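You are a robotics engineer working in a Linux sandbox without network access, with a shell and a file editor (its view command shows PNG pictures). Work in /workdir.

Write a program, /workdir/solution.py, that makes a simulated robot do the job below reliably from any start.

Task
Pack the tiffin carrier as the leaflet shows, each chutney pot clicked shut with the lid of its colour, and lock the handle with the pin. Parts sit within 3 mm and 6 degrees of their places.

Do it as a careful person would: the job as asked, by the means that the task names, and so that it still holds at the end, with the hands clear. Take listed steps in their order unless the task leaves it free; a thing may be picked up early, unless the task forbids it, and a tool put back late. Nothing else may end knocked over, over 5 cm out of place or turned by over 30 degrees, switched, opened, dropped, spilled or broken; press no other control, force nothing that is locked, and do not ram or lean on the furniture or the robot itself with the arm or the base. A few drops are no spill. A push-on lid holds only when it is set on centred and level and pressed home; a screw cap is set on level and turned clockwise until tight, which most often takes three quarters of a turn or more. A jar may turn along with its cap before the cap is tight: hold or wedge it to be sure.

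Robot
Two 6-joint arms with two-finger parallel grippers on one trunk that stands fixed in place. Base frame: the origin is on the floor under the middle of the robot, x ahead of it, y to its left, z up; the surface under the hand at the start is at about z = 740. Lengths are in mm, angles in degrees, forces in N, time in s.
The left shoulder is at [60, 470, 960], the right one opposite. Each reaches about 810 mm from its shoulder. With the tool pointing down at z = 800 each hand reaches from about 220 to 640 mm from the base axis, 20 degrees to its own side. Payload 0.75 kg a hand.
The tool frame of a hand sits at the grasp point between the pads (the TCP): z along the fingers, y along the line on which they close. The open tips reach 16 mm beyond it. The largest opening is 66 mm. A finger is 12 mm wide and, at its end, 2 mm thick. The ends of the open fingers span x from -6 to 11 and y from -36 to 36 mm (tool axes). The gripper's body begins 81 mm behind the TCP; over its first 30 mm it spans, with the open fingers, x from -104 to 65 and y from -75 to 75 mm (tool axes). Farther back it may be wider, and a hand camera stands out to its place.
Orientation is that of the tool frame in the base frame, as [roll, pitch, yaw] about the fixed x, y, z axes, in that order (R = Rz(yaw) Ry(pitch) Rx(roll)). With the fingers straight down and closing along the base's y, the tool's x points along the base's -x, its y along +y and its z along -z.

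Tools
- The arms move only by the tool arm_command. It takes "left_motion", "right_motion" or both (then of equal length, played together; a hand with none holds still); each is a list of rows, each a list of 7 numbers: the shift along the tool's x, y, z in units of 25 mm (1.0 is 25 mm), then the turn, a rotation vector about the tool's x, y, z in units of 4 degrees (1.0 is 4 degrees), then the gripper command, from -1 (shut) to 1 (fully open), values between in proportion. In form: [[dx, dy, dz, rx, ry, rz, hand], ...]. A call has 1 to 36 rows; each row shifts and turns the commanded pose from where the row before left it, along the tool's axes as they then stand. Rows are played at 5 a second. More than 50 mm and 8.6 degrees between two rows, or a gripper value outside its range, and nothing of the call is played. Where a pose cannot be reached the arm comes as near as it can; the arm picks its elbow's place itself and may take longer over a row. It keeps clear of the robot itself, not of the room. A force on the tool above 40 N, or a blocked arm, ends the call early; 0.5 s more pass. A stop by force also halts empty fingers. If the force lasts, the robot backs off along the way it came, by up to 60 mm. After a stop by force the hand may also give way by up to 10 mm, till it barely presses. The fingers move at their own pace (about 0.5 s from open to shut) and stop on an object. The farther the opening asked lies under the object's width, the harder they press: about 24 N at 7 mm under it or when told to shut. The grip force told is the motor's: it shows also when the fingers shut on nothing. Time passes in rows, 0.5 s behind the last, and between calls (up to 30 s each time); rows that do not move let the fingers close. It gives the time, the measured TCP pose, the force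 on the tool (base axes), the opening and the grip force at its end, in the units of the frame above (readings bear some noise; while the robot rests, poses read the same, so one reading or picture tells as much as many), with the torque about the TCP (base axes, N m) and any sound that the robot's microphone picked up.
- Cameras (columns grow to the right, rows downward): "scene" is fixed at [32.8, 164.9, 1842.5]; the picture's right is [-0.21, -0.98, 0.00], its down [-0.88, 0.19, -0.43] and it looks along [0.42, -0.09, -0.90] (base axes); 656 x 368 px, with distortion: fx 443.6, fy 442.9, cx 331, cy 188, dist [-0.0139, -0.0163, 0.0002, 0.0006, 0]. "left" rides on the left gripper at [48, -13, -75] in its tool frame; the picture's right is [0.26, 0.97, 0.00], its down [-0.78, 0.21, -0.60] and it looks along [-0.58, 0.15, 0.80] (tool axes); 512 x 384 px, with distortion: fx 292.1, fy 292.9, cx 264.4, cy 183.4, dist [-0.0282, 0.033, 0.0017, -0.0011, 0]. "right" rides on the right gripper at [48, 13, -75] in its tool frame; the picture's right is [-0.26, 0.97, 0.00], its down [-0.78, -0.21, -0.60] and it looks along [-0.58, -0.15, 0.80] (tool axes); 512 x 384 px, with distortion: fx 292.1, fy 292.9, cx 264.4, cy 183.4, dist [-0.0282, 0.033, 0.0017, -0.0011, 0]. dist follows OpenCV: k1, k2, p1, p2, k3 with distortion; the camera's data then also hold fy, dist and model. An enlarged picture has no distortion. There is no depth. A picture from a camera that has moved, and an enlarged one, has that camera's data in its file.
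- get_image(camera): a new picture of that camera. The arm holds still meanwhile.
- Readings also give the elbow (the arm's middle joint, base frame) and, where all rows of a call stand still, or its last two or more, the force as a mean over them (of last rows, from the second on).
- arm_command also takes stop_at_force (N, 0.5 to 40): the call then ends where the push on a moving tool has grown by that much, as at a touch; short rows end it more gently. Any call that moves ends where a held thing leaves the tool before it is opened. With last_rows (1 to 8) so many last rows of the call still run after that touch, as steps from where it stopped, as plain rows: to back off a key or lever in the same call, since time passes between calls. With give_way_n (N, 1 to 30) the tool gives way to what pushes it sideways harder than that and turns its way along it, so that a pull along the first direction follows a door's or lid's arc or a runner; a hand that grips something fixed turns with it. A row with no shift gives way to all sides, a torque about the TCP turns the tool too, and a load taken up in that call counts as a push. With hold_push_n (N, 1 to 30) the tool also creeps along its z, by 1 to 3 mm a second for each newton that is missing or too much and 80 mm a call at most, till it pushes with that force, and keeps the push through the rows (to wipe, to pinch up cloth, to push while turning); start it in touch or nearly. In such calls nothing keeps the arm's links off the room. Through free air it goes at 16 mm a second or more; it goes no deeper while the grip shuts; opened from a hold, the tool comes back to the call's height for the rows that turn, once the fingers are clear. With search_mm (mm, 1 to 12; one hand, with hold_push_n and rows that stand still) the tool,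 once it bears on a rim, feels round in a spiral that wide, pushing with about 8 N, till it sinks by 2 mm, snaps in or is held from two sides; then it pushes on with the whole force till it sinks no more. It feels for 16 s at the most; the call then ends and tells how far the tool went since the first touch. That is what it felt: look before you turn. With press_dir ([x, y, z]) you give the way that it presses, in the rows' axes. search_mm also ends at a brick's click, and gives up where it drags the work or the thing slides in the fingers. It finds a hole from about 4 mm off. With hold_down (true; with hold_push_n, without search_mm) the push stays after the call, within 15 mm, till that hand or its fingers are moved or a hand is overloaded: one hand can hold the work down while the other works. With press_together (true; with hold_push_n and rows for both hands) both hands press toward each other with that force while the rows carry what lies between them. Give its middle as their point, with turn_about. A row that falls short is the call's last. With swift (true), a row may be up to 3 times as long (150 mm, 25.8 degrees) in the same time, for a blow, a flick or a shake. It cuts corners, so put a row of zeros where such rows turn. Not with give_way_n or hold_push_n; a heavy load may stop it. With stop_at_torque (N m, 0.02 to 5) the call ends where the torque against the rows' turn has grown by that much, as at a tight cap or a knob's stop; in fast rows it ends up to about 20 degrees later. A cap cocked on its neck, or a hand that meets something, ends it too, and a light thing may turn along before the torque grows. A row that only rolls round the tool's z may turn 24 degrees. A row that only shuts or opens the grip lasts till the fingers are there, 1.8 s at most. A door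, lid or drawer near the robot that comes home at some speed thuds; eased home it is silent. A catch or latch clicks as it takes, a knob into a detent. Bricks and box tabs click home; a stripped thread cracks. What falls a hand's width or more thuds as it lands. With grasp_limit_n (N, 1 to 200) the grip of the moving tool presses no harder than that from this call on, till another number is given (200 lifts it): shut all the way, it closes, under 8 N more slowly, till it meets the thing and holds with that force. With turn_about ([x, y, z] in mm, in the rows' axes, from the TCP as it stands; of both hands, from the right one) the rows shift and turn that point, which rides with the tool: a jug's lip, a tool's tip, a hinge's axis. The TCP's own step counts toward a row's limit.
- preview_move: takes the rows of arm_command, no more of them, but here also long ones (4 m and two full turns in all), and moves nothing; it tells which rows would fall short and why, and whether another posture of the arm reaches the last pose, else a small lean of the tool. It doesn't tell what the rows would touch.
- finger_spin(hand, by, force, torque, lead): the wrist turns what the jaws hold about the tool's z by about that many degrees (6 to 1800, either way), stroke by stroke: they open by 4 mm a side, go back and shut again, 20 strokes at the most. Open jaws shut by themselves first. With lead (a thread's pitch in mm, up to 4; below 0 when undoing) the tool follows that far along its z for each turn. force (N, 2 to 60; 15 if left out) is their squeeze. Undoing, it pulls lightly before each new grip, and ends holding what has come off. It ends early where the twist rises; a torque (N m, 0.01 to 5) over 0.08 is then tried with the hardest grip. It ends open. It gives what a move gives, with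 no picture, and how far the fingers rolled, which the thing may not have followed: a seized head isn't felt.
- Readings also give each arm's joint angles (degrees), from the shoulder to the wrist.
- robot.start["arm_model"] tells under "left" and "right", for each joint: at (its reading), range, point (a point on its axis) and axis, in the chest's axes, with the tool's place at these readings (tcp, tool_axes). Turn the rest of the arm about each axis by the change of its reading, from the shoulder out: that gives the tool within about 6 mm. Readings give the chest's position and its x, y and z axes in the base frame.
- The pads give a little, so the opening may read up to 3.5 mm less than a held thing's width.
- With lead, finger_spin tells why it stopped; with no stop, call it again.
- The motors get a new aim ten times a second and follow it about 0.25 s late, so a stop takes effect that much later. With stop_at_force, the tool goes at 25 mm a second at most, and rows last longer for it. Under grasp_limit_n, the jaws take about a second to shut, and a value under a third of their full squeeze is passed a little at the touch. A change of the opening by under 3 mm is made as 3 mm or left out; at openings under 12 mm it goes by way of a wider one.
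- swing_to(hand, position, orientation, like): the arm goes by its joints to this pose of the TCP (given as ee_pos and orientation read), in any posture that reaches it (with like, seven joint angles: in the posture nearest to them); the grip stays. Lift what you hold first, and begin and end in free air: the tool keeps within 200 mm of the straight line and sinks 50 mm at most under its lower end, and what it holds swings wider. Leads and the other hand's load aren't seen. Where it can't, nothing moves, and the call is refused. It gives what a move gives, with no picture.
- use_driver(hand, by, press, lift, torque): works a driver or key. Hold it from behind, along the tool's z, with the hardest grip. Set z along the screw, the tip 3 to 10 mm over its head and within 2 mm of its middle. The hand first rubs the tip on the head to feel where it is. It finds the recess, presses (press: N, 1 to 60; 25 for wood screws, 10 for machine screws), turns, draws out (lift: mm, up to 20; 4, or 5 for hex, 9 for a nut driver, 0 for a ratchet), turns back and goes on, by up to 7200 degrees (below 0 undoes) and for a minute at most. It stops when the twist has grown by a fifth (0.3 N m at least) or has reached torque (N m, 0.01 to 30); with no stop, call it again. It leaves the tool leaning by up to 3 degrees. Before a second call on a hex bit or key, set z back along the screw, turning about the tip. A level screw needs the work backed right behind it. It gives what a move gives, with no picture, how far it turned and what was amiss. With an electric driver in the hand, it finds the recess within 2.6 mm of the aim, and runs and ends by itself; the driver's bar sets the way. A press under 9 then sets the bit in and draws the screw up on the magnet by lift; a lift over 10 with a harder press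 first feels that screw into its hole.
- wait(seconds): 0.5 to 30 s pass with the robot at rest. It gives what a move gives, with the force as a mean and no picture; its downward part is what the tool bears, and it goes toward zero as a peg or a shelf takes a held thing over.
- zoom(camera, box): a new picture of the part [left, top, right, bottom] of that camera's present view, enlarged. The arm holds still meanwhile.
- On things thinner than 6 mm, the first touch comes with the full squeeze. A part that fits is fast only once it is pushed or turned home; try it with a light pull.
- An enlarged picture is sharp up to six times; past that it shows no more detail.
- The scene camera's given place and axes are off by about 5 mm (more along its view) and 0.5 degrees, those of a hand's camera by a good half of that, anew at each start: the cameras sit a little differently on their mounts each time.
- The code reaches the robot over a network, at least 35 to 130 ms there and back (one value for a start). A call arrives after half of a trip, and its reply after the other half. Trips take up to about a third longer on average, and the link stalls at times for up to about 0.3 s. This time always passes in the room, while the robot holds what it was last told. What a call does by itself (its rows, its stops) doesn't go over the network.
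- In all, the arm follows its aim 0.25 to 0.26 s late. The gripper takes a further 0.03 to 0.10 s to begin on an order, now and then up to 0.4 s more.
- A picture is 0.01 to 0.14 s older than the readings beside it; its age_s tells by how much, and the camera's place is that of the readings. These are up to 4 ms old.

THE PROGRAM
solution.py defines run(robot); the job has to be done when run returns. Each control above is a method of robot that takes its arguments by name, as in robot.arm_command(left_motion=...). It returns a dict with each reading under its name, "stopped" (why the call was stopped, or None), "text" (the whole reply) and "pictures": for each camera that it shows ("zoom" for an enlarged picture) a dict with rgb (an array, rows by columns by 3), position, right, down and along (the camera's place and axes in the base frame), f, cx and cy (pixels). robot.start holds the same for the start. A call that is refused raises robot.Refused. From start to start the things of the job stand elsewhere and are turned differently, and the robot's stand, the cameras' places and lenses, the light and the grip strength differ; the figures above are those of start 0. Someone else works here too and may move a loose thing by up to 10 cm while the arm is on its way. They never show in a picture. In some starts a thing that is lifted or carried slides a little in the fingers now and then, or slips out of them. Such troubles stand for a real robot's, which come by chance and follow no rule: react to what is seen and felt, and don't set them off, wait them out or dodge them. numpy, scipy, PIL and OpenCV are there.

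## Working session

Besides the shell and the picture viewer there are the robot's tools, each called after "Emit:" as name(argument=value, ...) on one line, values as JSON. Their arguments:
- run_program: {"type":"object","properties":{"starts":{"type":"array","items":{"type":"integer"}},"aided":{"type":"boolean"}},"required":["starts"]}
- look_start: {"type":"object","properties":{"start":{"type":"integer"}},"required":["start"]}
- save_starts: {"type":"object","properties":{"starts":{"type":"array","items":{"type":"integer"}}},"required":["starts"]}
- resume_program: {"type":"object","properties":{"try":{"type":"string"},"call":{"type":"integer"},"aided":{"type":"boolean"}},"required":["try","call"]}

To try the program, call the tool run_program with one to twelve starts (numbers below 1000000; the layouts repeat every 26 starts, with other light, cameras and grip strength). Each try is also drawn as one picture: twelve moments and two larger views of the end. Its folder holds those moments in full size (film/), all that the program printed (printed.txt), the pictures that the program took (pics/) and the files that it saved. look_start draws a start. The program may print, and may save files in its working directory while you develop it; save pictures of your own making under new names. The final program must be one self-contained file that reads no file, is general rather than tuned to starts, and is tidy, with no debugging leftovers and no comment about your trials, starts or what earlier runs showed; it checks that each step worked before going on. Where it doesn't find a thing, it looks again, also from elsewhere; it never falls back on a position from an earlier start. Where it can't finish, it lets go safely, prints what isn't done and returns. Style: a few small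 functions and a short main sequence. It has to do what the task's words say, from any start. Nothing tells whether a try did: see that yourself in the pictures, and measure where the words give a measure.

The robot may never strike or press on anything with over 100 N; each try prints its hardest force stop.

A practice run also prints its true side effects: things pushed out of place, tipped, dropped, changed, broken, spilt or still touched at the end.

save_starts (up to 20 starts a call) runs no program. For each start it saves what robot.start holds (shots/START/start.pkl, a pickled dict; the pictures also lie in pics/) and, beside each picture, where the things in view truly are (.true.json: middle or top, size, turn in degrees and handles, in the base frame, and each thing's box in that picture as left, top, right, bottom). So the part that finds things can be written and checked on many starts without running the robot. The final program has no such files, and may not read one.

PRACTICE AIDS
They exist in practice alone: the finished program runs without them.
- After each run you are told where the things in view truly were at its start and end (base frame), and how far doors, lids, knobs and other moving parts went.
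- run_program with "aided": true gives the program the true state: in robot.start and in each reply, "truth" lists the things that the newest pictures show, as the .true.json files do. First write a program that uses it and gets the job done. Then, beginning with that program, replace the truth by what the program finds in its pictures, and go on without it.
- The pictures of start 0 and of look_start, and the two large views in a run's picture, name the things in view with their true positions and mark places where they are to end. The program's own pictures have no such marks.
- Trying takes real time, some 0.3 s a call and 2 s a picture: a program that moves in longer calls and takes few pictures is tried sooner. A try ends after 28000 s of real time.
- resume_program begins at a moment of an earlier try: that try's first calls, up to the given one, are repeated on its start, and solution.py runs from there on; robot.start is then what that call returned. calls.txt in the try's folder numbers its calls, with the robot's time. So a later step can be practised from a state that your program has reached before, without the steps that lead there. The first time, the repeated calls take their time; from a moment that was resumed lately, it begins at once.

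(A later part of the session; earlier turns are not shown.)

```bash
cd /workdir && cat src/g_plan.py
```

```text
# ---------------------------------------------------------------- planning grips and ways

class Solid:
    """A convex body, held as planes that bound it."""

    def __init__(self, corners):
        self.corners, self.middle, self.half = corners, (corners.min(0) + corners.max(0)) / 2, np.ptp(corners, axis=0) / 2
        self.normals = np.vstack([np.unique(ConvexHull(corners).equations[:, :3].round(3), axis=0), ball(1, 70)])
        self.offsets = (corners @ self.normals.T).max(0)

    def gap(self, points, radii, enough):
        """The least gap to these spheres (their middles as three rows), or enough if it is more."""
        off = abs(points - self.middle[:, None]) - self.half[:, None]
        near = np.maximum(np.maximum(off[0], off[1]), off[2]) < enough + radii
        return ((self.normals @ points[:, near] - self.offsets[:, None]).max(0) - radii[near]).min(initial=enough)


FINGER = Solid(np.vstack([box(xs, ys, [z]) for z, xs, ys in [
    (16, (-4, 8), (0, 2)), (-29.5, (-22, 23), (2.5, 21)), (-47, (-27.5, 27.5), (3.5, 26)), (-74, (-19, 19), (4, 26))]]))
BODY = [Solid(corners) for corners in (
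    box([-20, 20], [-75, 75], [-98, -74]), box([-31, 31], [-50, 50], [-99, -95]), box([-38, 16], [-17, 17], [-131, -98]),
    np.vstack([box([x], [-21, 21], [z]) for x, z in [(-104, -96), (-114, -118), (-73, -136), (-38, -134), (-38, -115)]]),
    np.vstack([disc(27, -131, 12), can(42, -240, -185, 12)]))]
CAMERA = {side: Solid(np.vstack([ball(13, 30) + [53, -13 * side, -82], [[20, -5 * side, -98]]])) for side in (1, -1)}
DOWN = turn(Y * 180)


def room(arm, T, opening, obstacles, enough=12.0, load=None):
    """The least gap between the hand at T, with its load, and the obstacles or the table.

    The fingers may come closer than the rest, so their gaps count for more.
    """
    points, radii = T[:3, :3].T @ (obstacles[:, :3] - T[:3, 3]).T, obstacles[:, 3]
    folded = np.array([points[0], abs(points[1]) - opening / 2, points[2]])
    tips = carry(T, box([-4, 8], [-opening / 2 - 2, opening / 2 + 2], [16]))[:, 2].min() - TABLE
    gap = min(enough, 3 * tips, 2 + 1.5 * FINGER.gap(folded, radii, (enough - 2) / 1.5))
    for solid in BODY + [CAMERA[arm.side]] + ([load] if load else []):
        if gap > -3:
            gap = solid.gap(points, radii, min(gap, (solid.corners @ T[2, :3]).min() + T[2, 3] - TABLE))
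    return gap


def around(obstacles, point, radius):
    """Those obstacles that a hand working at this point may meet."""
    offsets = obstacles[:, :3] - point
    return obstacles[np.hypot(offsets[:, 0], offsets[:, 1]) < np.minimum(radius, 90 + 3 * (offsets[:, 2] + 10))]


class Grip:
    """A way to hold a part: the tool's pose in the part's frame, the width between the pads, the squeeze,
    the height from which the part is let go, and a cost for being awkward."""

    def __init__(self, contact, pad, lean, width, force, tilt=0.0, drop=0.0, cost=0.0, aside=0.0):
        self.pose = contact @ turn(X * tilt) @ turn(Y * -lean) @ DOWN @ shift([-2 - aside, 0, -pad])
        self.width, self.force, self.drop = width, force, drop
        self.cost = cost + 0.1 * ((lean + 5) / 25) ** 2 + 0.05 * (tilt / 25) ** 2 + 0.03 * drop


@functools.cache
def grips_of(shape, use="pack"):
    """The ways to hold a part: to pack it, to shift it on the table, or to slide it in the carrier."""
    leans = range(-45, 56, 5) if use == "shift" else range(-30, 46, 5)
    if shape in TINS:
        return [Grip(turn(Z * side) @ shift([0, RIM - 1, RIM_HEIGHT - 19]) @ turn(Z * flip), 16, lean, 2, 200,
                     cost=abs(lean) / 100 + abs(side) / 300)
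                for side in (-16, 0, 16) for flip in (0, 180) for lean in range(-30, 31, 5)]
    if shape is ROLL and use == "shift":
        return [Grip(shift(X * along), max(12, 8 + abs(tilt) / 5), lean, 25, 3, tilt, 1, abs(along) / 150)
                for along in (-20, -10, 0, 10, 20) for lean in leans[1::2] for tilt in range(-24, 25, 8)]
    if shape is LADDOO and use == "shift":
        return [Grip(np.eye(4), 12, lean, 33, 4.5, tilt, 1) for lean in leans for tilt in range(-20, 21, 10)]
    if shape is LADDOO and use == "slide":
        return [Grip(np.eye(4), 16.5, lean, 33, 4.5, tilt) for lean in leans for tilt in (-8, 0, 8)]
    if shape is ROLL:
        return [Grip(shift(X * along), 13.5, lean, 25, 3, tilt, 5 + abs(tilt) / 4 + more, abs(along) / 150)
                for along in range(-20, 21, 8) for lean in range(-24, 41, 8) for tilt in range(-24, 25, 6) for more in (0, 3, 6, 9)]
    if shape is LADDOO:
        return [Grip(np.eye(4), 13, lean, 33, 4.5, tilt, drop) for lean in leans for tilt in (-8, 0, 8) for drop in (1, 3, 5, 8)]
    if shape in POTS.values():
        return [Grip(shift(Z * z), 16, lean, 32, 10, cost=abs(z - 16) / 60) for lean in leans for z in (16, 20)]
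    if shape in CAPS.values():
        return [Grip(shift(Z * (2.8 + abs(lean) / 25)), 16, lean, 36.5, 10, aside=np.clip(lean / 6, -3, 3)) for lean in leans]
    if shape is LID:
        return [Grip(shift(Z * (12 + abs(lean) / 15)), 16, lean, 35, 200) for lean in leans]
    if shape is HANDLE:
        return [Grip(shift(Z * 44), 10, lean, 18, 200, tilt) for lean in leans for tilt in range(-20, 21, 10)]
    return [Grip(shift(X * -91), 10, lean, 18, 200, cost=abs(lean - 15) / 40) for lean in range(-15, 56, 5)]


def alike(shape, pose):
    """The poses in which the part looks the same as in this one."""
    if shape is PIN:
        return [frame(pose[:3, 3], Z, pose[:3, 0]) @ turn(X * roll) for roll in sorted(range(-80, 81, 5), key=abs)]
    return [pose @ turn(Z * yaw) for yaw in range(0, 360, shape.period or 10)]


def ways_out(world, shape, pose):
    """Lists of shifts that lead a part from this pose out into free air."""
    if not inside(world, pose):
        return [[Z * z for z in (0, 15, 40)]]
    if shape is PIN:
        return [[-pose[:3, 0] * x for x in (0, 25, 80, 170)]]
    top = world.carrier.pose[2, 3] + POST_TOP + 12 + shape.rest * shape.small - pose[2, 3]
    if not shape.small:
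        return [[Z * z for z in (0, 15, (top + 15) / 2, top)]]
    across = world.carrier.pose[:3, 1] * -np.sign(world.carrier.pose[0, 1])
    return [[Z * z for z in (0, 15, 45)] + [Z * (45 + k * max(top - 45, 30)) + across * k * out for k in (0.3, 0.6, 1)]
            for out in (0, 60)]


def way_in(world, pose, grip, way_out):
    """The shifts by which the open hand comes to a part: along its fingers, or as the part leaves the carrier."""
    return way_out if inside(world, pose) else [-(pose @ grip.pose)[:3, 2] * z for z in (0, 20, 40, 60)]


def strain(q):
    """A cost for joints near their limits."""
    return (0.2 * np.exp((q[1] - 68) / 2) + 0.1 * np.exp((30 - q[2]) / 10) + 0.03 * (q[3] / 60) ** 2
            + 0.2 * np.exp((15 - q[4]) / 3) + 0.03 * (q[5] / 150) ** 2)


def rate(world, arm, thing, grip, pose, obstacles, picking, worst=2.5, spare=4.0):
    """The least risk of using this grip at one of the poses that are like this one, that pose, and the way out."""
    best = worst, None, None
    for P in alike(thing.shape, pose):
        T = shift(Z * (0 if picking else grip.drop)) @ P @ grip.pose
        q = arm.joints(T, spare)
        if q is None:
            continue
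        base = strain(q)
        gap, checks = grip.width + (9 if picking and not inside(world, P) else 4), []
        if picking and not inside(world, P):
            own = np.vstack([obstacles, carry_beads(P, thing.shape.body - [0, 0, 0, 4])])
            checks = list(zip(way_in(world, P, grip, None), [gap, gap, gap, WIDEST], [own] * 4))
        for way in ways_out(world, thing.shape, P):
            risk = base
            for offset, opening, near in checks + [(offset, gap, obstacles) for offset in way]:
                there = arm.joints(shift(offset) @ T, spare - 2)
                if there is None or abs(there - q).max() > 60:
                    break
                risk = max(risk, base + np.exp(-room(arm, shift(offset) @ T, opening, near) / 3) + 0.2 * np.exp((26 - there[2]) / 5))
                if risk >= best[0]:
                    break
            else:
                best = risk, P, way
    return best


class Plan:
    """The least risky of these grips for taking a thing at one pose and setting it down at another."""

    def __init__(self, world, arm, thing, source, target, grips=None, worst=4.0):
        near_source, near_target = (around(world.obstacles(thing), P[:3, 3], 250) for P in (source, target))
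        self.arm, self.risk, self.grip = arm, worst, None
        for grip in sorted(grips or grips_of(thing.shape), key=lambda grip: grip.cost):
            if grip.cost > self.risk - 0.05 or all(arm.joints(P @ grip.pose, 4.0) is None for P in alike(thing.shape, source)):
                continue
            risk, end, _ = rate(world, arm, thing, grip, target, near_target, False, min(2.5, self.risk - grip.cost))
            if end is not None:
                more, start, way = rate(world, arm, thing, grip, source, near_source, True, min(2.5, self.risk - grip.cost - risk))
                if start is not None:
                    self.risk, self.grip, self.source, self.way, self.target = grip.cost + risk + more, grip, start, way, target


def best_plan(world, thing, target, use="pack"):
    """The plan of the packing arm, or for the pin that of the arm which does it better."""
    arms = world.arms if thing.shape is PIN else [world.packer]
    return min((Plan(world, arm, thing, thing.pose, target, grips_of(thing.shape, use)) for arm in arms), key=lambda plan: plan.risk)


def good_grips(world, arm, thing, target):
    """Grips of all slants that serve well for setting a thing down at this pose, and the risk of the best."""
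    near, least, rated = around(world.obstacles(thing), target[:3, 3], 250), 2.5, {}
    for grip in sorted(grips_of(thing.shape), key=lambda grip: grip.cost):
        slant = tuple(np.round(4 * grip.pose[:2, 2]))
        worst = min(least + 0.6, rated.get(slant, [3.0])[0]) - grip.cost
        risk, end, _ = rate(world, arm, thing, grip, target, near, False, worst) if worst > 0.03 else (0, None, None)
        if end is not None:
            rated[slant], least = (risk + grip.cost, grip), min(least, risk + grip.cost)
    return [grip for risk, grip in rated.values() if risk < least + 0.6], least


def free_points(world, thing, arm):
    """Points of bare table with room for a thing, those first that lie best for this arm and the packing one."""
    gaps = cKDTree(world.obstacles(thing)[:, :2]).query(world.ground[:, :2])[0]
    far = np.max([np.linalg.norm((world.ground - one.shoulder)[:, :2], axis=1) for one in (arm, world.packer)], axis=0)
    merit = np.minimum(gaps, max(55, thing.shape.size + 15)) - 0.25 * np.maximum(far, 480) - 1e3 * (gaps < 28)
    while True:
        yield (point := world.ground[merit.argmax()])
        merit[np.linalg.norm(world.ground - point, axis=1) < 25] = -np.inf


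def free_spots(world, thing, arm, count):
    """Poses for a thing, clear of other things, at so many free points."""
    others, spots = world.obstacles(thing), []
    tree = cKDTree(others[:, :2])
    for point in itertools.islice(free_points(world, thing, arm), count):
        for yaw in range(0, max(thing.shape.period, 1), 15):
            pose = upright(point + Z * thing.shape.rest, yaw)
            body = carry_beads(pose, thing.shape.body)
            if (tree.query(body[:, :2])[0] - body[:, 3]).min() > 10:
                spots.append(pose)
    return spots


def plan_for(world, thing, target):
    """The next move that brings a thing toward its target: straight there, or to a spot where it can be taken better."""
    packer, loose = world.packer, grips_of(thing.shape, "shift")
    grips, least = good_grips(world, packer, thing, target)
    best = best_plan(world, thing, target)
    if best.grip and (best.risk < least + 0.5 or not thing.shape.small):
        return best
    bound = best.risk - 0.4
    for arm in world.arms if grips else ():
        if not Plan(world, arm, thing, thing.pose, thing.pose, loose).grip:
            continue
        spots = free_spots(world, thing, arm, 8)
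        onward = [Plan(world, packer, thing, pose, target, grips).risk for pose in spots]
        if min(onward, default=0) > bound and arm is not packer:
            onward = [2.0 + Plan(world, packer, thing, pose, pose, loose[::3]).risk / 4 for pose in spots]
        for risk, pose in sorted(zip(onward, spots), key=lambda pair: pair[0])[:12]:
            plan = Plan(world, arm, thing, thing.pose, pose, loose, min(4.0, 2 * (bound - risk)))
            if plan.grip:
                best, bound = plan, risk + plan.risk / 2 - 0.05
    return best


def nearer(world, arm):
    """A shift, of well under 5 cm, by which the tin in this hand can draw a far carrier better into reach."""
    others, middle, tool = world.obstacles(world.carrier, arm.load), world.carrier.pose[:3, 3], arm.tool()
    shifts = sorted(box(span(-42, 42, 6), span(-42, 42, 6), [0]), key=lambda d: (
        max(np.linalg.norm((middle + d - arm.shoulder)[:2]), 590) + 0.3 * np.linalg.norm(d)))
    free = lambda d: ((np.linalg.norm((others[:, :3] - middle - d)[:, :2], axis=1) - others[:, 3]).min() > 82
                      and room(arm, shift(d) @ tool, 12, others) > 8)
    return next(d for d in shifts if np.linalg.norm(d) < 10 or (np.linalg.norm(d) < 42 and free(d)))


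def burden(arm):
    """What the hand holds, as a solid in the tool's frame."""
    return Solid(carry(arm.hold, arm.load.shape.hull)) if arm.load else None


def vantage(world, arm, point, distance, slant=Z, ray=None):
    """Joint readings, near the present ones, from which the camera sees this point from about that side.

    The point then lies just past the fingertips, or else on this ray from the camera, in the tool's axes;
    with a ray, only the steepness of the slant counts.
    """
    line, care = (arm.lens()[:3, :3] @ unit([0, -0.22, 1]), 1) if ray is None else (ray, 3 * Z)
    now, options = arm.tool(arm.wish), []
    for yaw, *lean in itertools.product(range(-180, 180, 30), range(-60, 61, 15), range(-60, 61, 15)):
        R = turn([*lean, 0]) @ turn(Z * (yaw + yaw_of(now))) @ turn(X * 180)
        T = shift(point - carry(R, arm.lens()[:3, 3] + distance * line)) @ R
        q = arm.joints(T, 3.0)
        if q is not None and T[0, 3] > 180:
            options.append((100 * np.linalg.norm(care * (carry(R, line) + unit(slant))) + 0.1 * np.linalg.norm(q - arm.wish), q))
    obstacles, load = world.obstacles(arm.load), burden(arm)
    for _, q in sorted(options, key=lambda pair: pair[0])[:60]:
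        if room(arm, arm.tool(q), WIDEST, obstacles, 24.0, load) > 22:
            return q
    if distance > 400:
        raise Trouble(f"the {arm.name} hand finds no place to look from")
    return vantage(world, arm, point, distance + 30, slant, ray)


def raised(arm, q, z):
    """The joint readings with the tool lifted to this height, and drawn in as far as that needs."""
    T = arm.tool(q)
    inward = unit((arm.shoulder - T[:3, 3]) * [1, 1, 0])
    lifted = (arm.joints(shift(Z * max(z - T[2, 3], 0) + inward * d) @ T) for d in range(0, 240, 20))
    return next((p for p in lifted if p is not None and abs(p - q).max() < 90), q)


def levelled(arm, q):
    """Joint readings near q at which the load is upright."""
    T = arm.tool(q)
    p = arm.joints(spun(T, np.degrees(np.cross((T @ arm.hold)[:3, 2], Z))))
    return q if p is None or abs(p - q).max() > 30 else p


def route(world, arm, goal):
    """Takes the hand to these joint readings by the lowest way that has room."""
    obstacles, load, best = world.obstacles(arm.load), burden(arm), (-np.inf, None)
    gap = lambda T: room(arm, T, arm.opening, around(obstacles, T[:3, 3] - Z * 70, 300), 30.0, load)
    ends = [(T[:3, 3], gap(T)) for T in (arm.tool(arm.wish), arm.tool(goal))]
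    for z in (0, 840, 890, 940, 990, 1040, 1090):
        stops = [arm.wish, raised(arm, arm.wish, z), raised(arm, goal, z), goal]
        path = [q for a, b in zip(stops, stops[1:]) for q in np.linspace(a, b, int(abs(a - b).max() / 2.5) + 2)[1:]]
        if arm.load and arm.load.shape in POTS.values():
            path = [levelled(arm, q) for q in path[:-1]] + [goal]
        poses = [arm.tool(q) for q in path]
        spare = min(gap(T) - min(28, *(g + 0.15 * np.linalg.norm(T[:3, 3] - p) for p, g in ends)) for T in poses)
        best = max(best, (spare, path), key=lambda pair: pair[0])
        if spare > -3:
            break
    arm.travel(*best[1])
```

```bash
cd /workdir && cat src/h_look.py src/i_hand.py
```

```text
# ---------------------------------------------------------------- looking

def tour(world, arm):
    """Pictures of the table from all round, taken by this arm; each tour goes a little otherwise."""
    views, swerve = [], next(world.swerves) * np.array([1, 0, 0, 0, 0, 2])
    for q in SURVEY:
        arm.travel(arm.mirrored(q + swerve))
        views.append(arm.look())
    arm.travel(arm.mirrored(PARK))
    return views


def survey(world):
    """Calibrates the arms, finds the kit and maps the rest."""
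    for arm in world.arms:
        arm.resync()
    world.helper.travel(world.helper.mirrored(PARK))
    for _ in range(3):
        views = tour(world, world.packer) + tour(world, world.helper)
        pairs = match_features(views)
        calibrate(world.arms, views, lambda _: epipolar_misses(views, pairs), [24, 16, 12, 8, 6, 4, 3, 2, 1.5, 1, .7, .5, .5])
        identify(world, views)
        if world.carrier.pose is not None:
            refine(world, views, pairs)
            identify(world, views)
            return map_clutter(world, views)
    raise Trouble("the carrier is not in sight")


def park(world, arm):
    if abs(arm.wish - arm.mirrored(PARK)).max() > 1:
        route(world, arm, arm.mirrored(PARK))


def look_at(world, arm, point, distance, slant=Z, radius=np.inf):
    """A view of this point and of what lies within this radius of it, taken with the empty hand."""
    route(world, arm, vantage(world, arm, point, distance, slant))
    arm.set_jaws(WIDEST)
    return arm.look(point, radius)


def past_load(view):
    """The view with what the hand holds marked as hiding the rest."""
    arm, past = view.arm, copy.copy(view)
    shape = arm.load.shape.rough
    past.cover(carry(arm.tool(view.q) @ arm.hold, shape.hull if shape is TIN else shape.corners), 2.0)
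    return past


def into_tin(world, view):
    """The view of what is inside the uppermost tin."""
    return view.through(carry(world.top().pose, disc(RIM - 3, RIM_HEIGHT)))


def far_apart(A, B, mm, degrees):
    return np.linalg.norm((A - B)[:3, 3]) > mm or np.linalg.norm(twist(inv(A) @ B)) > degrees


def sight(view, thing):
    """Corrects where a loose thing lies by this view; raises Trouble if it is not about where it was."""
    shape = thing.shape
    pose, share = fit([view], shape, thing.pose, np.minimum(shape.freedom, [6, 6, 1.5, 0, 2, 5]), reach=6.0)
    if not convincing(shape, share) or far_apart(thing.pose, pose, 9, 10):
        raise Trouble(f"the {thing.name} is not where it was")
    thing.pose = pose


def sight_stack(world, view, doubt):
    """Corrects where the carrier stands, within about this doubt; raises Trouble if the view shows it gone."""
    top, shape = world.top(), world.top().shape
    pose, share = fit([view], shape, top.pose, [doubt, doubt, 1, 0, 0, doubt / 2 * bool(shape.period)], reach=2 * doubt + 1)
    if convincing(shape, share):
        world.move_stack(top, pose)
    elif share < 0.2 and len(edge_marks(view, shape, top.pose, 1.0)) > 25:
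        raise Trouble("the carrier is not where it was")


def sight_posts(world, view, shape, sigma):
    """Corrects where the carrier stands by its uprights, seeking along the axis that has the greatest sigma."""
    axis = np.eye(3)[np.argmax(sigma[:3])]
    fits = {mm: fit([view], shape, world.carrier.pose @ shift(mm * axis), sigma, reach=2.2) for mm in (0, -2, 2, -4, 4)}
    pose, share = fits[max(fits, key=lambda mm: fits[mm][1] - 0.01 * abs(mm))]
    if share > 0.5:
        world.move_stack(world.carrier, pose)


def sight_load(arm, view, fresh=False):
    """Corrects how the load sits in the fingers by this view; raises Trouble if it is gone or far askew.

    Unless the grip is fresh, what was measured before stands till a view clearly shows something else.
    """
    tool, thing, shape = arm.tool(view.q), arm.load, arm.load.shape
    if not arm.holding():
        raise Trouble(f"the {thing.name} is not in the hand")
    looks = [shape if fresh else shape.plain()]
    if shape in (ROLL, LADDOO):
        squashed = shape.squashed(inv(arm.hold) @ np.diag([1, np.clip(arm.opening / arm.plan.grip.width, 0.7, 1), 1, 1]) @ arm.hold)
        looks = [squashed, squashed.plain()]
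    pads, kept = tool @ shift([2, 0, 14]), tool @ arm.hold
    fitted = lambda slid: [fit([view], look, nudge(kept, slid, pads), [2, 1, 2, 3, 6, 2], pads, reach=6.0) for look in looks]
    options = fitted(np.zeros(6)) + [(kept, support([view], look, kept) + (0 if fresh else 0.1)) for look in looks]
    if not convincing(shape, max(share for _, share in options) - 0.2):
        for x, z, pitch in itertools.product((-6, 0, 6), (-12, -6, 0, 6), (-20, -10, 0, 10, 20)):
            options += [(T, share - 0.15) for T, share in fitted(np.array([x, 0, z, 0, pitch, 0])) if convincing(shape, share - 0.15)]
    T, share = max(options, key=lambda pair: pair[1])
    if not convincing(shape, share + 0.12):
        raise Trouble(f"the {thing.name} sits badly in the hand")
    thing.pose, arm.hold = T, inv(tool) @ T


def sight_tip(world, arm):
    """Measures where the far end of the held pin is, against changing stretches of table, till two findings agree."""
    tips = [carry(arm.hold, TIP.middle)]
    for point in itertools.islice(free_points(world, arm.load, arm), 0, 48, 6):
        route(world, arm, vantage(world, arm, point, 380, X + 0.5 * Z, unit(tips[0] - arm.lens()[:3, 3])))
        pads, view = arm.tool() @ shift([2, 0, 14]), arm.look()
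        swung = [nudge(arm.tool() @ arm.hold, pitch * np.eye(6)[4], pads) for pitch in np.arange(-26, 26, 0.5)]
        steel = likeness(view.sample(view.project(np.array([carry(T, TIP.middle) for T in swung])))[0], "steel")
        ends = np.correlate(steel, np.repeat([-1, 1], 6) / 6)
        T = max(zip(ends, swung[7:]), key=lambda pair: pair[0] + 2 * support([view], PIN, pair[1]))[1]
        T = fit([view], PIN, T, [2, 1, 2, 1, 1, 1], pads, reach=4.0)[0]
        T, share = fit([arm.look(carry(T, TIP.middle), 45)], TIP, T, [0, 0, 0, 0, 0.5, 0.5], pads, reach=2.5)
        if share > 0.5:
            tips.append(carry(inv(arm.tool()) @ T, TIP.middle))
            if np.linalg.norm(tips[:-1] - tips[-1], axis=1).min() < 4:
                arm.hold = inv(arm.tool()) @ T
                return
    raise Trouble("the pin's tip is not to be seen")


def look_round(world, point):
    """Views of this point from above and from two sides, by the arm that is nearer to it."""
    arm, other = sorted(world.arms, key=lambda arm: np.linalg.norm(arm.shoulder - point))
    park(world, other)
    inward = unit((arm.shoulder - point) * [1, 1, 0])
    return [look_at(world, arm, point, 300, Z + 0.2 * inward + side * np.cross(Z, inward)) for side in (0.35, 0, -0.35)]


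def look_all_over(world):
    views = []
    for arm in world.arms:
        park(world, arm)
    for arm in world.arms:
        arm.set_jaws(WIDEST)
        views += tour(world, arm)
    return views


def find_carrier(world):
    """Looks for the carrier where it was, and then all over the table."""
    top = world.top()
    shape = BASE if top is world.carrier else top.shape
    loose = [thing.pose[:3, 3] for thing in world.things if thing.pose is not None and not inside(world, thing.pose)]
    for look in (lambda: look_round(world, carry(top.pose, shape.middle)), lambda: look_all_over(world)):
        views = look()
        pose, share = fit(views_of(views, shape, top.pose), top.shape, top.pose, [5, 5, 1, 0, 0, 4 * bool(top.shape.period)])
        if convincing(shape, share) and not far_apart(top.pose, pose, 4, 3):
            return world.move_stack(top, pose)
        for T in [pose] if convincing(shape, share) else candidates(views, shape, 1, loose, z=top.pose[2, 3]):
            if not shape.period:
                T = upright(T[:3, 3], yaw_of(turn_to_posts(views, upright([*T[:2, 3], TABLE])) @ inv(world.carrier.pose) @ top.pose))
            return world.move_stack(top, min(T, T @ turn(Z * 180), key=lambda P: np.linalg.norm(twist(inv(top.pose) @ P))))
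    raise Trouble("the carrier is not in sight")


def against_steel(shape):
    """The shape as it is seen when it lies in the carrier."""
    return shape if shape is LID else shape.plain()


def find_in_carrier(world, thing, views, last):
    """The pose of a thing that lies in or on the carrier, if these views show it there."""
    shape, top = against_steel(thing.shape), world.top()
    views = [into_tin(world, view) for view in views] if shape.small else views
    settled = lambda T: fit(views, shape, T, [3, 3, 4, 6, 6, 6], reach=5.0)
    others = [carry(one.pose, one.shape.middle) for one in world.things[7:] if one.packed and one.pose[2, 3] > top.pose[2, 3]]
    options = [settled(last)] if last is not None and inside(world, last) else []
    floor = TIN_FLOOR + shape.rest if shape.small else SEAT if top is world.carrier else PITCH
    for height in () if thing.shape in (HANDLE, PIN) else (floor, floor + 12, floor + 24):
        area = top.pose[:2, 3] - 50, top.pose[:2, 3] + 50
        options += [settled(T) for T in candidates(views, shape, 1, others * shape.small, area, top.pose[2, 3] + height)]
    fresh = [(T, share) for T, share in options if convincing(shape, share - 0.1) and T[2, 3] > top.pose[2, 3] + 1
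             and all(np.linalg.norm(carry(T, shape.middle) - other) > 10 for other in others)
             and not (shape.small and np.linalg.norm(carry(inv(top.pose) @ T, shape.corners)[:, :2], axis=1).max() > RIM + 2)]
    return max(fresh, key=lambda pair: pair[1])[0] if fresh else None


def find_again(world, thing):
    """Looks for a loose thing about where it was last, in the carrier, and then all over the table."""
    last, thing.pose = thing.pose, None
    if last is not None and not inside(world, last, 110):
        identify(world, look_round(world, np.r_[last[:2, 3], TABLE]))
    if thing.pose is None:
        views = look_round(world, carry(world.top().pose, TIN.middle))
        thing.pose = find_in_carrier(world, thing, views, last)
        identify(world, views)
    if thing.pose is None:
        identify(world, look_all_over(world))


# ---------------------------------------------------------------- taking and setting down

class Target:
    """Where a part is to go: a pose in the frame of the thing that is to bear it, or else on the table.

    A part that has play on its bearer is also kept true to the carrier, and aimed halfway between the two.
    """

    def __init__(self, place, base=None, carrier=None):
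        self.place, self.base, self.carrier = place, base, carrier

    def poses(self):
        frames = [upright([*thing.pose[:2, 3], self.base.pose[2, 3]], yaw_of(thing.pose)) for thing in (self.base, self.carrier) if thing]
        return [T @ self.place for T in frames or [np.eye(4)]]

    def pose(self):
        return blend(self.poses()[0], self.poses()[-1], 0.5)


def approach(world, arm, way):
    """Takes the hand to the outer end of a way that it is to go in by."""
    route(world, arm, arm.toward(way[-1]))
    arm.resync()
    arm.settle(way[-1], 3.0, 6.0)
    arm.way = way


def withdraw(arm):
    """Draws the hand out from wherever it is on its way in."""
    way, arm.way, arm.wish = arm.way, [], arm.q.copy()
    gone = lambda T: np.linalg.norm((T - way[0])[:3, 3])
    rest = [T for T in way if gone(T) > gone(arm.tool()) + 3]
    for stops, mm in ((rest[:1], 4.0), (rest[1:], 10.0)):
        if stops:
            arm.line(*stops, mm=mm, dither=0)


def grasp(world, plan, thing):
    """Closes the hand on the thing as planned, looking at it twice on the way."""
    arm, grip, thing.pose = plan.arm, plan.grip, plan.source
    along = lambda offsets: [shift(offset) @ thing.pose @ grip.pose for offset in offsets]
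    offsets, packed = way_in(world, thing.pose, grip, plan.way), inside(world, thing.pose)
    look = lambda: sight_stack(world, arm.look(), 2.0) if packed else sight(arm.look(), thing)
    arm.jaws = WIDEST
    approach(world, arm, along(offsets))
    look()
    arm.jaws = max(grip.width + (4 if packed else 9), 11)
    arm.line(*along(offsets)[-2:0:-1])
    arm.settle(along(offsets)[1], 1.2, 4.0)
    look()
    arm.way = along(offsets)
    arm.line(arm.way[0], mm=5.0)
    for _ in range(3):
        if 1.5 < abs(arm.miss()[2]) < 7:
            arm.line(shift(Z * arm.miss()[2] / 2) @ arm.way[0])
            arm.wish = arm.toward(arm.way[0])
    if np.linalg.norm(arm.miss()) > 7:
        raise Trouble(f"something is in the way at the {thing.name}")
    arm.set_jaws(0, grip.force)
    thing.home = thing.home if packed and thing.home is not None else thing.pose
    arm.load, arm.plan, arm.hold, arm.way = thing, plan, inv(arm.tool()) @ thing.pose, along(plan.way)


def take(world, plan, thing):
    """Lifts the thing as planned and measures how it sits in the fingers."""
    fresh = thing.shape.small or not inside(world, thing.pose)
    grasp(world, plan, thing)
    withdraw(plan.arm)
    sight_load(plan.arm, plan.arm.look(), fresh)


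def slide(world, plan, thing, target):
    """Takes a part that lies a little beside its place, and slides it there without lifting it out."""
    arm = plan.arm
    grasp(world, plan, thing)
    arm.hold[1, 3] = inv(plan.grip.pose)[1, 3]
    try:
        if arm.holding():
            arm.settle(shift((target.pose() - arm.tool() @ arm.hold)[:3, 3] * [1, 1, 0] + Z) @ arm.tool(), 0.5, 3.0)
    finally:
        release(arm)


class Placing:
    """The way by which the load in this hand goes to a target, kept up to date by looking."""

    def __init__(self, world, arm, target):
        self.world, self.arm, self.target, thing = world, arm, target, arm.load
        self.grip = copy.copy(arm.plan.grip)
        self.grip.pose, self.grip.drop = inv(arm.hold), self.grip.drop if target.base else min(self.grip.drop, 1)
        near = around(world.obstacles(thing), target.pose()[:3, 3], 350)
        _, pose, self.offsets = rate(world, arm, thing, self.grip, target.pose(), near, False, 4.0, -2.0)
        if pose is None:
            raise Trouble(f"the {thing.name} cannot be set down as it is held")
        self.variant = inv(target.pose()) @ pose
        approach(world, arm, [self.tool(offset) for offset in self.offsets])

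    def tool(self, offset=0 * Z):
        return shift(offset + Z * self.grip.drop) @ self.target.pose() @ self.variant @ inv(self.arm.hold)

    def align(self):
        """Looks at the load, and at the carrier and the pot where they are to bear it."""
        view, base = self.arm.look(), self.target.base
        sight_load(self.arm, view)
        if base:
            sight_stack(self.world, past_load(view), 1.5)
        if base and base.shape in POTS.values():
            pose, share = fit([into_tin(self.world, past_load(view))], base.shape, base.pose, [0.7, 0.7, 0.3, 0, 0, 0], reach=2.0)
            base.pose = pose if convincing(base.shape, share) else base.pose
        self.arm.way = [self.tool(offset) for offset in self.offsets]


def lower(arm, T, brink, play, along):
    """Lowers the load from its brink to the tool pose T; where it bears too early, it tries beside that."""
    across = np.cross(Z, along)
    for aside in (0 * along, 1.5 * along, -1.5 * along, 1.5 * across, -1.5 * across, 3 * along, -3 * along):
        arm.settle(shift(aside + Z * brink) @ T)
        for height in [brink - 15, 12, 0] if brink > 30 else [brink - 15, 0] if brink > 15 else [0]:
            stops = [shift(aside + Z * height) @ T]
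            if not height:
                stops.append(arm.tool(arm.pressing(arm.toward(stops[0]), 2.5)))
            arm.line(*stops, mm=6.0)
            if (arm.tool() - T)[2, 3] > (height + 6 if height else play):
                break
        else:
            return
        brink = brink if height else min(brink, (arm.tool() - T)[2, 3] + 8)
    raise Trouble(f"the {arm.load.name} does not go down into its place")


def release(arm, fall=0.0):
    """Lets go of the load and draws the hand back."""
    arm.set_jaws(max(arm.plan.grip.width + 4, 12))
    arm.load.pose, arm.load = shift(-Z * fall) @ arm.tool() @ arm.hold, None
    arm.way = [shift((arm.tool() - arm.way[0])[:3, 3] * [1, 1, 0]) @ T for T in arm.way]
    withdraw(arm)


def lay_down(world, arm, pose, look=True):
    """Lays the load down at this pose outside the carrier."""
    placing = Placing(world, arm, Target(pose))
    if look:
        placing.align()
    arm.line(*arm.way[-2:0:-1], placing.tool(), mm=5.0)
    release(arm, placing.grip.drop)


def put(world, arm, target):
    """Sets the load into the carrier, lets go and draws back."""
    shape, placing = arm.load.shape, Placing(world, arm, target)
    tips = world.carrier.pose[2, 3] + POST_TOP - target.pose()[2, 3]
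    brink = tips - 30 if shape in TINS else tips + 7 if shape is HANDLE else 13
    placing.align()
    arm.line(*(placing.tool(offset) for offset in placing.offsets[::-1] if offset[2] > max(brink, 24) + 5),
             placing.tool(Z * max(brink, 24)))
    placing.align()
    if placing.grip.drop:
        arm.line(placing.tool(Z * 6), mm=5.0)
        arm.settle(placing.tool(), 0.8, 2.5)
    else:
        lower(arm, placing.tool(), brink, 8 if shape in CAPS.values() else 4.5, world.carrier.pose[:3, 0])
    if shape is TINS[0] and np.linalg.norm(pull := nearer(world, arm)) >= 10:
        before = arm.tool()
        arm.line(shift(pull) @ arm.tool(arm.wish), mm=3.0)
        pulled = shift((arm.tool() - before)[:3, 3] * [1, 1, 0])
        world.move_stack(world.carrier, pulled @ world.carrier.pose)
    release(arm, placing.grip.drop)


def fingertips_over(world, arm, thing, height):
    """Brings the closed fingers in over a part of this height; gives the tool pose at which their tips touch it."""
    top, best = shift(Z * height) @ upright(thing.pose[:3, 3], yaw_of(thing.pose)), (2.5, None, None)
    near = around(world.obstacles(thing), top[:3, 3], 250)
    for lean, tilt in itertools.product(range(-30, 46, 10), range(-30, 31, 10)):
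        grip = Grip(np.eye(4), 16, lean, 0, 0, tilt)
        tips = carry(grip.pose, box([-4, 8], [0], [16]))
        grip.pose = shift(-tips[tips[:, 2] < tips[:, 2].min() + 0.1].mean(0)) @ grip.pose
        risk, pose, offsets = rate(world, arm, thing, grip, top, near, False, best[0] - 3 * grip.cost)
        best = best if pose is None else (risk + 3 * grip.cost, pose @ grip.pose, offsets)
    _, T, offsets = best
    if T is None:
        raise Trouble(f"the fingers do not reach the {thing.name}")
    arm.set_jaws(0, 10)
    approach(world, arm, [shift(offset) @ T for offset in offsets])
    arm.line(*arm.way[-2:0:-1])
    return T


def click_shut(world, arm, cap):
    """Presses a lid home on its pot with the closed fingers, as gently as will do."""
    T = fingertips_over(world, arm, cap, 9.5)
    for newtons in (14, 22, 29, 35):
        arm.settle(shift(Z * 12) @ T)
        arm.line(T, mm=4.0)
        arm.press(newtons)
        if arm.snapped:
            return withdraw(arm)
    raise Trouble(f"the {cap.name} does not click shut")


def coax(world, arm, roll, target):
    """Draws a roll that lies a little beside its place over to it, with the fingertips laid lightly on it."""
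    pull = (target.pose() - roll.pose)[:3, 3] * [1, 1, 0]
    T, pull = fingertips_over(world, arm, roll, ROLL.rest), pull + 1.5 * unit(pull)
    arm.settle(shift(Z * 7) @ T, 1.0, 1.0)
    arm.line(shift(-Z * 2.5) @ T, mm=2.0)
    arm.line(shift(pull - Z * 2.5) @ T, mm=0.7)
    arm.line(shift(pull + Z * 8) @ T, mm=2.0)
    withdraw(arm)


def push_pin(arm, T, stroke):
    """Pushes the pin on from the tool pose T, slowly, by this stroke; tells whether it went freely."""
    arm.settle(T, 0.7, 0.7, carry(arm.hold, TIP.middle))
    arm.line(shift(stroke) @ T, mm=1.5)
    return np.linalg.norm(arm.miss()) < 3.2


def thread_pin(world, arm, target):
    """One try to push the pin through both uprights; tells through how many its tip went."""
    sight_tip(world, arm)
    placing = Placing(world, arm, target)
    sight_posts(world, past_load(arm.look(carry(world.carrier.pose, [-POST, 0, HOLE_HEIGHT]), 50)), HOLES, [0.7, 1.2, 1, 0, 0, 0.5])
    ahead, arm.way = target.pose()[:3, 0], [placing.tool(offset) for offset in placing.offsets]
    if not push_pin(arm, placing.tool(-160 * ahead), 18 * ahead):
        return 0
    arm.line(placing.tool(-131 * ahead), mm=3.0)
    if np.linalg.norm(arm.miss()) > 4:
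        return 0
    arm.line(placing.tool(-22 * ahead), mm=5.0)
    if not push_pin(arm, placing.tool(-22 * ahead), 16 * ahead):
        return 1
    arm.line(placing.tool(0.5 * ahead), mm=3.0)
    return 2


def insert_pin(world, arm, target):
    """Pushes the pin home. Where its tip bears on an upright, it is drawn out, measured anew and aimed a little aside."""
    asides, misses = [0 * Y, 0 * Y, 2 * Y, -2 * Y, 2 * Z, -2 * Z], [0, 0]
    while max(misses) < len(asides):
        near, far = (asides[count] for count in misses)
        place = target.place @ shift(near + far / 2) @ turn(np.degrees(np.cross(X, far) / (2 * POST)))
        holes = thread_pin(world, arm, Target(place, target.base))
        if holes == 2:
            arm.way = [arm.tool() @ shift(-Z * back) for back in (0, 20, 50)]
            return release(arm)
        misses[holes] += 1
        withdraw(arm)
    raise Trouble("the pin does not find the holes")
```

```bash
cd /workdir && cat dev/t67.py; echo -----; cat dev/t68.py; echo -----; cat dev/e3.py; echo ----; cat dev/e1.py; ls runs | tail -30; df -h . | tail -1
```

```text
exec(open('/workdir/dev/h.py').read()); use('v')
# collect (top view, side view, truth) for every inspection of a tin or the lid
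out=[]
for d in sorted(glob.glob('/workdir/runs/02[2-8]_*')):
    if not os.path.exists(d+'/log.pkl'): continue
    L=None
    for l in open(d+'/notes.txt'):
        m=re.match(r'\[(\d+)\] SEEN (\S+ tin|tiffin lid) .*in carrier \[(.*?)\] \[\(\[(.*?)\], (.*?), (\d+)\)',l)
        if not m: continue
        L=L or logs(d.split('/')[-1]); n=int(m[1]); side=[f for f in L['fits'] if f['n']==n]
        if not side or side[-1]['name']!='uprights' or side[0]['name']!=m[2]: continue
        top=[f for f in L['fits'] if n-6<f['n']<n]; top=[f for f in top if f['n']==top[-1]['n']]
        if not top or top[0]['name']!=m[2]: continue
        out.append(dict(run=d.split('/')[-1],n=n,name=m[2],seen=np.array(m[3].split(),float),truth=np.array(m[4].split(','),float),tilt=int(m[6]),
          top=top[0]['views'][0],side=side[0]['views'][0],Ttop=[f for f in top if f['name']==m[2]][-1]['T'],Ttop1=top[0]['T'],Tside=side[0]['T'],C=side[1]['T0'],Cprior=top[0]['T0']))
pickle.dump(out,open('/workdir/tmp/insp.pkl','wb')); print(len(out))
e=np.array([o['seen']-o['truth'][:2] for o in out]); print(e.std(0),e.mean(0),np.sort(abs(e[:,0]))[-12:],np.sort(abs(e[:,1]))[-12:])
-----
exec(open('/workdir/dev/h.py').read()); use('v')
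D=pickle.load(open('/workdir/tmp/insp.pkl','rb')); SH={s.name:s for s in TINS+[LID]}; R=[]
for o in D:
    v=mkview(o['side']); sh=SH[o['name']]; T=o['Tside']; C=upright([*T[:2,3],TABLE],yaw_of(o['C'])); yaw=2*bool(sh.period)
    T,s=fit([v],sh,T,[2,2,0.5,0,0,yaw],reach=3.0)
    Tt,st=fit([v],sh,T,[3,3,2,3,3,yaw],reach=4.0)
    dz=T[2,3]-o['Cprior'][2,3]; h=T[2,3]-TABLE
    past=copy.copy(v); past.cover(carry(C,can(60,10,h+(9 if sh is LID else 48))),1.0)
    B,sb=fit([past],BASE,C,[4,4,0.3,0,0,0],reach=7.0); n=len(edge_marks(past,BASE,B,1.0))
    P,sp=fit([v],POSTS,B,[0.7,0.2,0.2,0,0,0.2],reach=1.5)
    rel=lambda C:(inv(C)@T)[:2,3]-o['truth'][:2]
    R.append(np.r_[o['seen']-o['truth'][:2],rel(B),rel(P),sb,n,sp,o['tilt'],np.degrees(np.arccos(Tt[2,2])),st,np.degrees(np.arccos(o['Ttop1'][2,2]))])
R=np.array(R); np.save('/workdir/tmp/R.npy',R)
for k,nm in enumerate(['old x','old y','base x','base y','posts x','posts y']): print(nm,R[:,k].mean().round(2),R[:,k].std().round(2),np.sort(abs(R[:,k]))[-8:])
print('base share',np.sort(R[:,6])[:10],'n',np.sort(R[:,7])[:10])
for nm in SH:
    k=np.array([o['name']==nm for o in D]); ok=k&(R[:,9]<=1); print(nm,'side tilt seated',np.sort(R[ok,10])[-7:],'bad',R[k&~ok][:,[9,10,12]].tolist())
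-----
_plan_for=plan_for
def plan_for(w,th,target):
    p=_plan_for(w,th,target)
    if p.grip is None: note('PLAN none',th.name); return p
    G=p.grip.pose
    note('PLAN',th.name,p.arm.name,p.risk,f'l{np.degrees(np.arcsin(-G[2,0])):.0f} t{np.degrees(np.arcsin(G[2,1])):.0f} d{p.grip.drop:.0f}',th.pose[:3,3],'->',p.target[:3,3]); return p
_press=Arm.press
def press(self,n):
    T=self.tool(); _press(self,n); note('  press',n,self.snapped,(self.tool()-T)[:3,3])
Arm.press=press
_lower=lower
def lower(arm,T,brink,play,along):
    n=ROBOT.n
    try: _lower(arm,T,brink,play,along)
    finally: note('  lower calls',ROBOT.n-n,(arm.tool()-T)[:3,3])
_push_pin=push_pin
def push_pin(arm,T,stroke):
    n=ROBOT.n; ok=_push_pin(arm,T,stroke); note('  push_pin',ok,'calls',ROBOT.n-n,'miss',arm.miss(),'tip',arm.miss(carry(arm.hold,TIP.middle))); return ok
_coax=coax
def coax(w,a,th,tg): note('COAX',th.name,(inv(tg.pose())@th.pose)[:3,3]); _coax(w,a,th,tg)
_slide=slide
def slide(w,p,th,tg): note('SLIDE',th.name,(inv(tg.pose())@th.pose)[:3,3]); _slide(w,p,th,tg)
_nearer=nearer
def nearer(w,a): d=_nearer(w,a); note('  nearer',d); return d
_take=take
def take(w,plan,th): _take(w,plan,th); plan.arm.resync(); checkpoint(w,'holding '+th.name)
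_find_again=find_again
def find_again(w,th):
    _find_again(w,th); note('FOUND',th.name,None if th.pose is None else th.pose[:3,3],[(t['centre'],t['tilt']) for t in ROBOT.last.get('truth') or [] if tname(th) in t['name']])
def tname(th): return {'green pot':'green chutney pot','red pot':'red chutney pot','green lid':'green','red lid':'red','three-well tin':'three well'}.get(th.name,th.name)
_inspect=inspect
def inspect(w,arm,th,tg):
    n=len(LOG['fits'])
    try: _inspect(w,arm,th,tg)
    finally:
        T=ROBOT.last.get('truth') or []; C=[t for t in T if t['name']=='tiffin carrier']; tr=[]
        for t in T if C else []:
            d=carry(inv(upright([*C[0]['centre'][:2],740],C[0]['yaw']%180)),t['centre'])
            if np.linalg.norm(d-carry(inv(w.carrier.pose)@tg.pose(),th.shape.middle))<15 and tname(th) in t['name']: tr.append((d.round().tolist(),(t['yaw']-C[0]['yaw']+90)%180-90 if th.shape.period else '',t['tilt']))
        for f in [f for f in LOG['fits'][n:] if f['name']==th.name and th.pose is not None][:1]:
            off=inv(tg.pose())@th.pose; note('SEEN',th.name,off[:3,3],twist(off),f['share'],'misfit',misfit(th,tg),'in carrier',(inv(w.carrier.pose)@th.pose)[:2,3],tr)
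def snap(tag,w,a,*args):
    v=a.look(*args); T=ROBOT.last.get('truth') or []; h=[b for b in w.arms if b.load][0]
    LOG.setdefault('snaps',[]).append(dict(tag=tag,n=ROBOT.n,view=packview(v),hold=h.hold,htool=h.tool(),wish=h.tool(h.wish),carrier=w.carrier.pose,lid=w.top().pose,
        truth=[t for t in T if t['name'] in('tiffin pin','tiffin carrier','carrying handle')],things=[t.pose for t in w.things]))
    return v
def experiment(w,tag):
    survey(w); checkpoint(w,'survey'); WATCH[0]=True; steps=list(leaflet(w))
    for shape,tg in steps:
        if shape in (*TINS,LID,HANDLE): pack(w,shape,tg); dump()
    th=w.of(PIN)[0]; tg=steps[-1][1]; p=plan_for(w,th,tg.pose()); a=p.arm; b=w.helper if a is w.packer else w.packer; park(w,b)
    sight_stack(w, look_at(w, a, carry(w.top().pose, LID.middle), 240), 3.0)
    take(w,p,th)
    for el in (0.35,0.6):
        for point in itertools.islice(free_points(w,th,a),3,24,7):
            route(w,a,vantage(w,a,point,380,X+el*Z,unit(carry(a.hold,TIP.middle)-a.lens()[:3,3])))
            snap(f'tip{el}',w,a); snap(f'tipz{el}',w,a,carry(a.tool()@a.hold,TIP.middle),90)
    for trial in range(2):
        try:
            sight_tip(w,a); pl=Placing(w,a,tg); C=lambda x:carry(w.carrier.pose,[x,0,HOLE_HEIGHT]); ahead=tg.pose()[:3,0]
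            if b is w.packer: look_at(w,b,C(-30),290,Z+0.45*ahead+0.25*-X)
            def stage(t):
                snap(f'{trial} hand {t}',w,a,(C(-POST)+C(POST))/2 if t<140 else C(-POST),90 if t<140 else 50)
                if b is w.packer: snap(f'{trial} top {t}',w,b,C(-30-t/3),150)
                note('STAGE',trial,t,'miss',carry(inv(upright(0*Z,yaw_of(w.carrier.pose))),a.miss()),[(x['name'][-3:],x['centre'],x['yaw'],x['tilt']) for x in LOG['snaps'][-1]['truth'] if 'handle' not in x['name']])
            sight_posts(w, past_load(a.look(C(-POST), 50)), HOLES, [0.7, 1.2, 1, 0, 0, 0.5]); ahead=tg.pose()[:3,0]; side=np.cross(Z,ahead); aside=0*Z
            a.settle(pl.tool(-157*ahead),0.7,0.7,carry(a.hold,TIP.middle)); stage(157)
            for out,mm in ((144,1.5),(131,3),(90,4),(50,4),(21,4),(21,4),(9,1.5),(3,1.5)):
                a.way=[pl.tool(o+aside) for o in pl.offsets]
                a.line(pl.tool(aside-out*ahead),mm=mm)
                if out not in (131,): stage(out)
                if out in(144,131,9,3) and a.miss()@ahead>3: note('BLOCKED',out); break
                if trial==0 and 20<out<131 and abs(a.miss()@side)>0.8: aside=aside-side*(a.miss()@side)
            else:
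                if trial==1:
                    a.line(pl.tool(0.5*ahead),mm=3.0); a.way=[a.tool()@shift(-Z*k) for k in (0,20,50)]; release(a); th.pose=tg.pose(); park(w,b); inspect(w,a,th,tg); break
            a.line(*[pl.tool(aside-o*ahead) for o in (max(out,30),170)],mm=5.0); a.way=[]
            if b is w.packer: snap(f'{trial} top out',w,b,C(-30),150); sight_stack(w,b.look(C(0),130),2.0)
            park(w,b)
        except Trouble as e: print(e); withdraw(a)
        dump()
    note('DONE',ROBOT.last.get('time_s'))
----
_plan_for=plan_for
def plan_for(w,th,target):
    p=_plan_for(w,th,target)
    if p.grip is None: note('PLAN none',th.name); return p
    G=p.grip.pose
    note('PLAN',th.name,p.arm.name,p.risk,f'l{np.degrees(np.arcsin(-G[2,0])):.0f} t{np.degrees(np.arcsin(G[2,1])):.0f} d{p.grip.drop:.0f}',th.pose[:3,3],'->',p.target[:3,3]); return p
_press=Arm.press
def press(self,n):
    T=self.tool(); _press(self,n); note('  press',n,self.snapped,(self.tool()-T)[:3,3])
Arm.press=press
_lower=lower
def lower(arm,T,brink,play,along):
    n=ROBOT.n
    try: _lower(arm,T,brink,play,along)
    finally: note('  lower calls',ROBOT.n-n,(arm.tool()-T)[:3,3])
_push_pin=push_pin
def push_pin(arm,T,stroke):
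    n=ROBOT.n; ok=_push_pin(arm,T,stroke); note('  push_pin',ok,'calls',ROBOT.n-n,'miss',arm.miss(),'tip',arm.miss(carry(arm.hold,TIP.middle))); return ok
_coax=coax
def coax(w,a,th,tg): note('COAX',th.name,(inv(tg.pose())@th.pose)[:3,3]); _coax(w,a,th,tg)
_slide=slide
def slide(w,p,th,tg): note('SLIDE',th.name,(inv(tg.pose())@th.pose)[:3,3]); _slide(w,p,th,tg)
_nearer=nearer
def nearer(w,a): d=_nearer(w,a); note('  nearer',d); return d
_take=take
def take(w,plan,th): _take(w,plan,th); plan.arm.resync(); checkpoint(w,'holding '+th.name)
_find_again=find_again
def find_again(w,th):
    _find_again(w,th); note('FOUND',th.name,None if th.pose is None else th.pose[:3,3],[(t['centre'],t['tilt']) for t in ROBOT.last.get('truth') or [] if tname(th) in t['name']])
def tname(th): return {'green pot':'green chutney pot','red pot':'red chutney pot','green lid':'green','red lid':'red','three-well tin':'three well'}.get(th.name,th.name)
_inspect=inspect
def inspect(w,arm,th,tg):
    n=len(LOG['fits'])
    try: _inspect(w,arm,th,tg)
    finally:
        T=ROBOT.last.get('truth') or []; C=[t for t in T if t['name']=='tiffin carrier']; tr=[]
        for t in T if C else []:
            d=carry(inv(upright([*C[0]['centre'][:2],740],C[0]['yaw']%180)),t['centre'])
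            if np.linalg.norm(d-carry(inv(w.carrier.pose)@tg.pose(),th.shape.middle))<15 and tname(th) in t['name']: tr.append((d.round().tolist(),(t['yaw']-C[0]['yaw']+90)%180-90 if th.shape.period else '',t['tilt']))
        for f in [f for f in LOG['fits'][n:] if f['name']==th.name and th.pose is not None][:1]:
            off=inv(tg.pose())@th.pose; note('SEEN',th.name,off[:3,3],twist(off),f['share'],'misfit',misfit(th,tg),'in carrier',(inv(w.carrier.pose)@th.pose)[:2,3],tr)
def experiment(w,tag):
    if not tag: survey(w); checkpoint(w,'survey'); note('MISSING',[t.name for t in w.things if t.pose is None])
    WATCH[0]=True; done=sum(t.packed for t in w.things)-1
    for k,(shape,tg) in enumerate(leaflet(w)):
        if k<done: continue
        for a in w.arms:
            if a.load:
                th=a.load; (insert_pin if shape is PIN else put)(w,a,tg); th.pose=tg.pose(); finish(w,a,th,tg); break
        if sum(t.packed for t in w.things)-1<=k: pack(w,shape,tg)
        w.packer.resync(); checkpoint(w,shape.name); dump()
    for a in w.arms: park(w,a)
    note('DONE',ROBOT.last.get('time_s'))
022_start9
023_start0
023_start12
023_start2
023_start3
023_start6
023_start7
023_start8
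023_start9
024_start3
025_start1
025_start10
025_start11
025_start12
025_start3
025_start4
025_start5
025_start6
026_start11
026_start5
027_start31
027_start37
028_start26
028_start28
028_start30
028_start33
028_start35
028_start38
028_start57
028_start63
/dev/vda        252G  6.0G   76G   8% /
```

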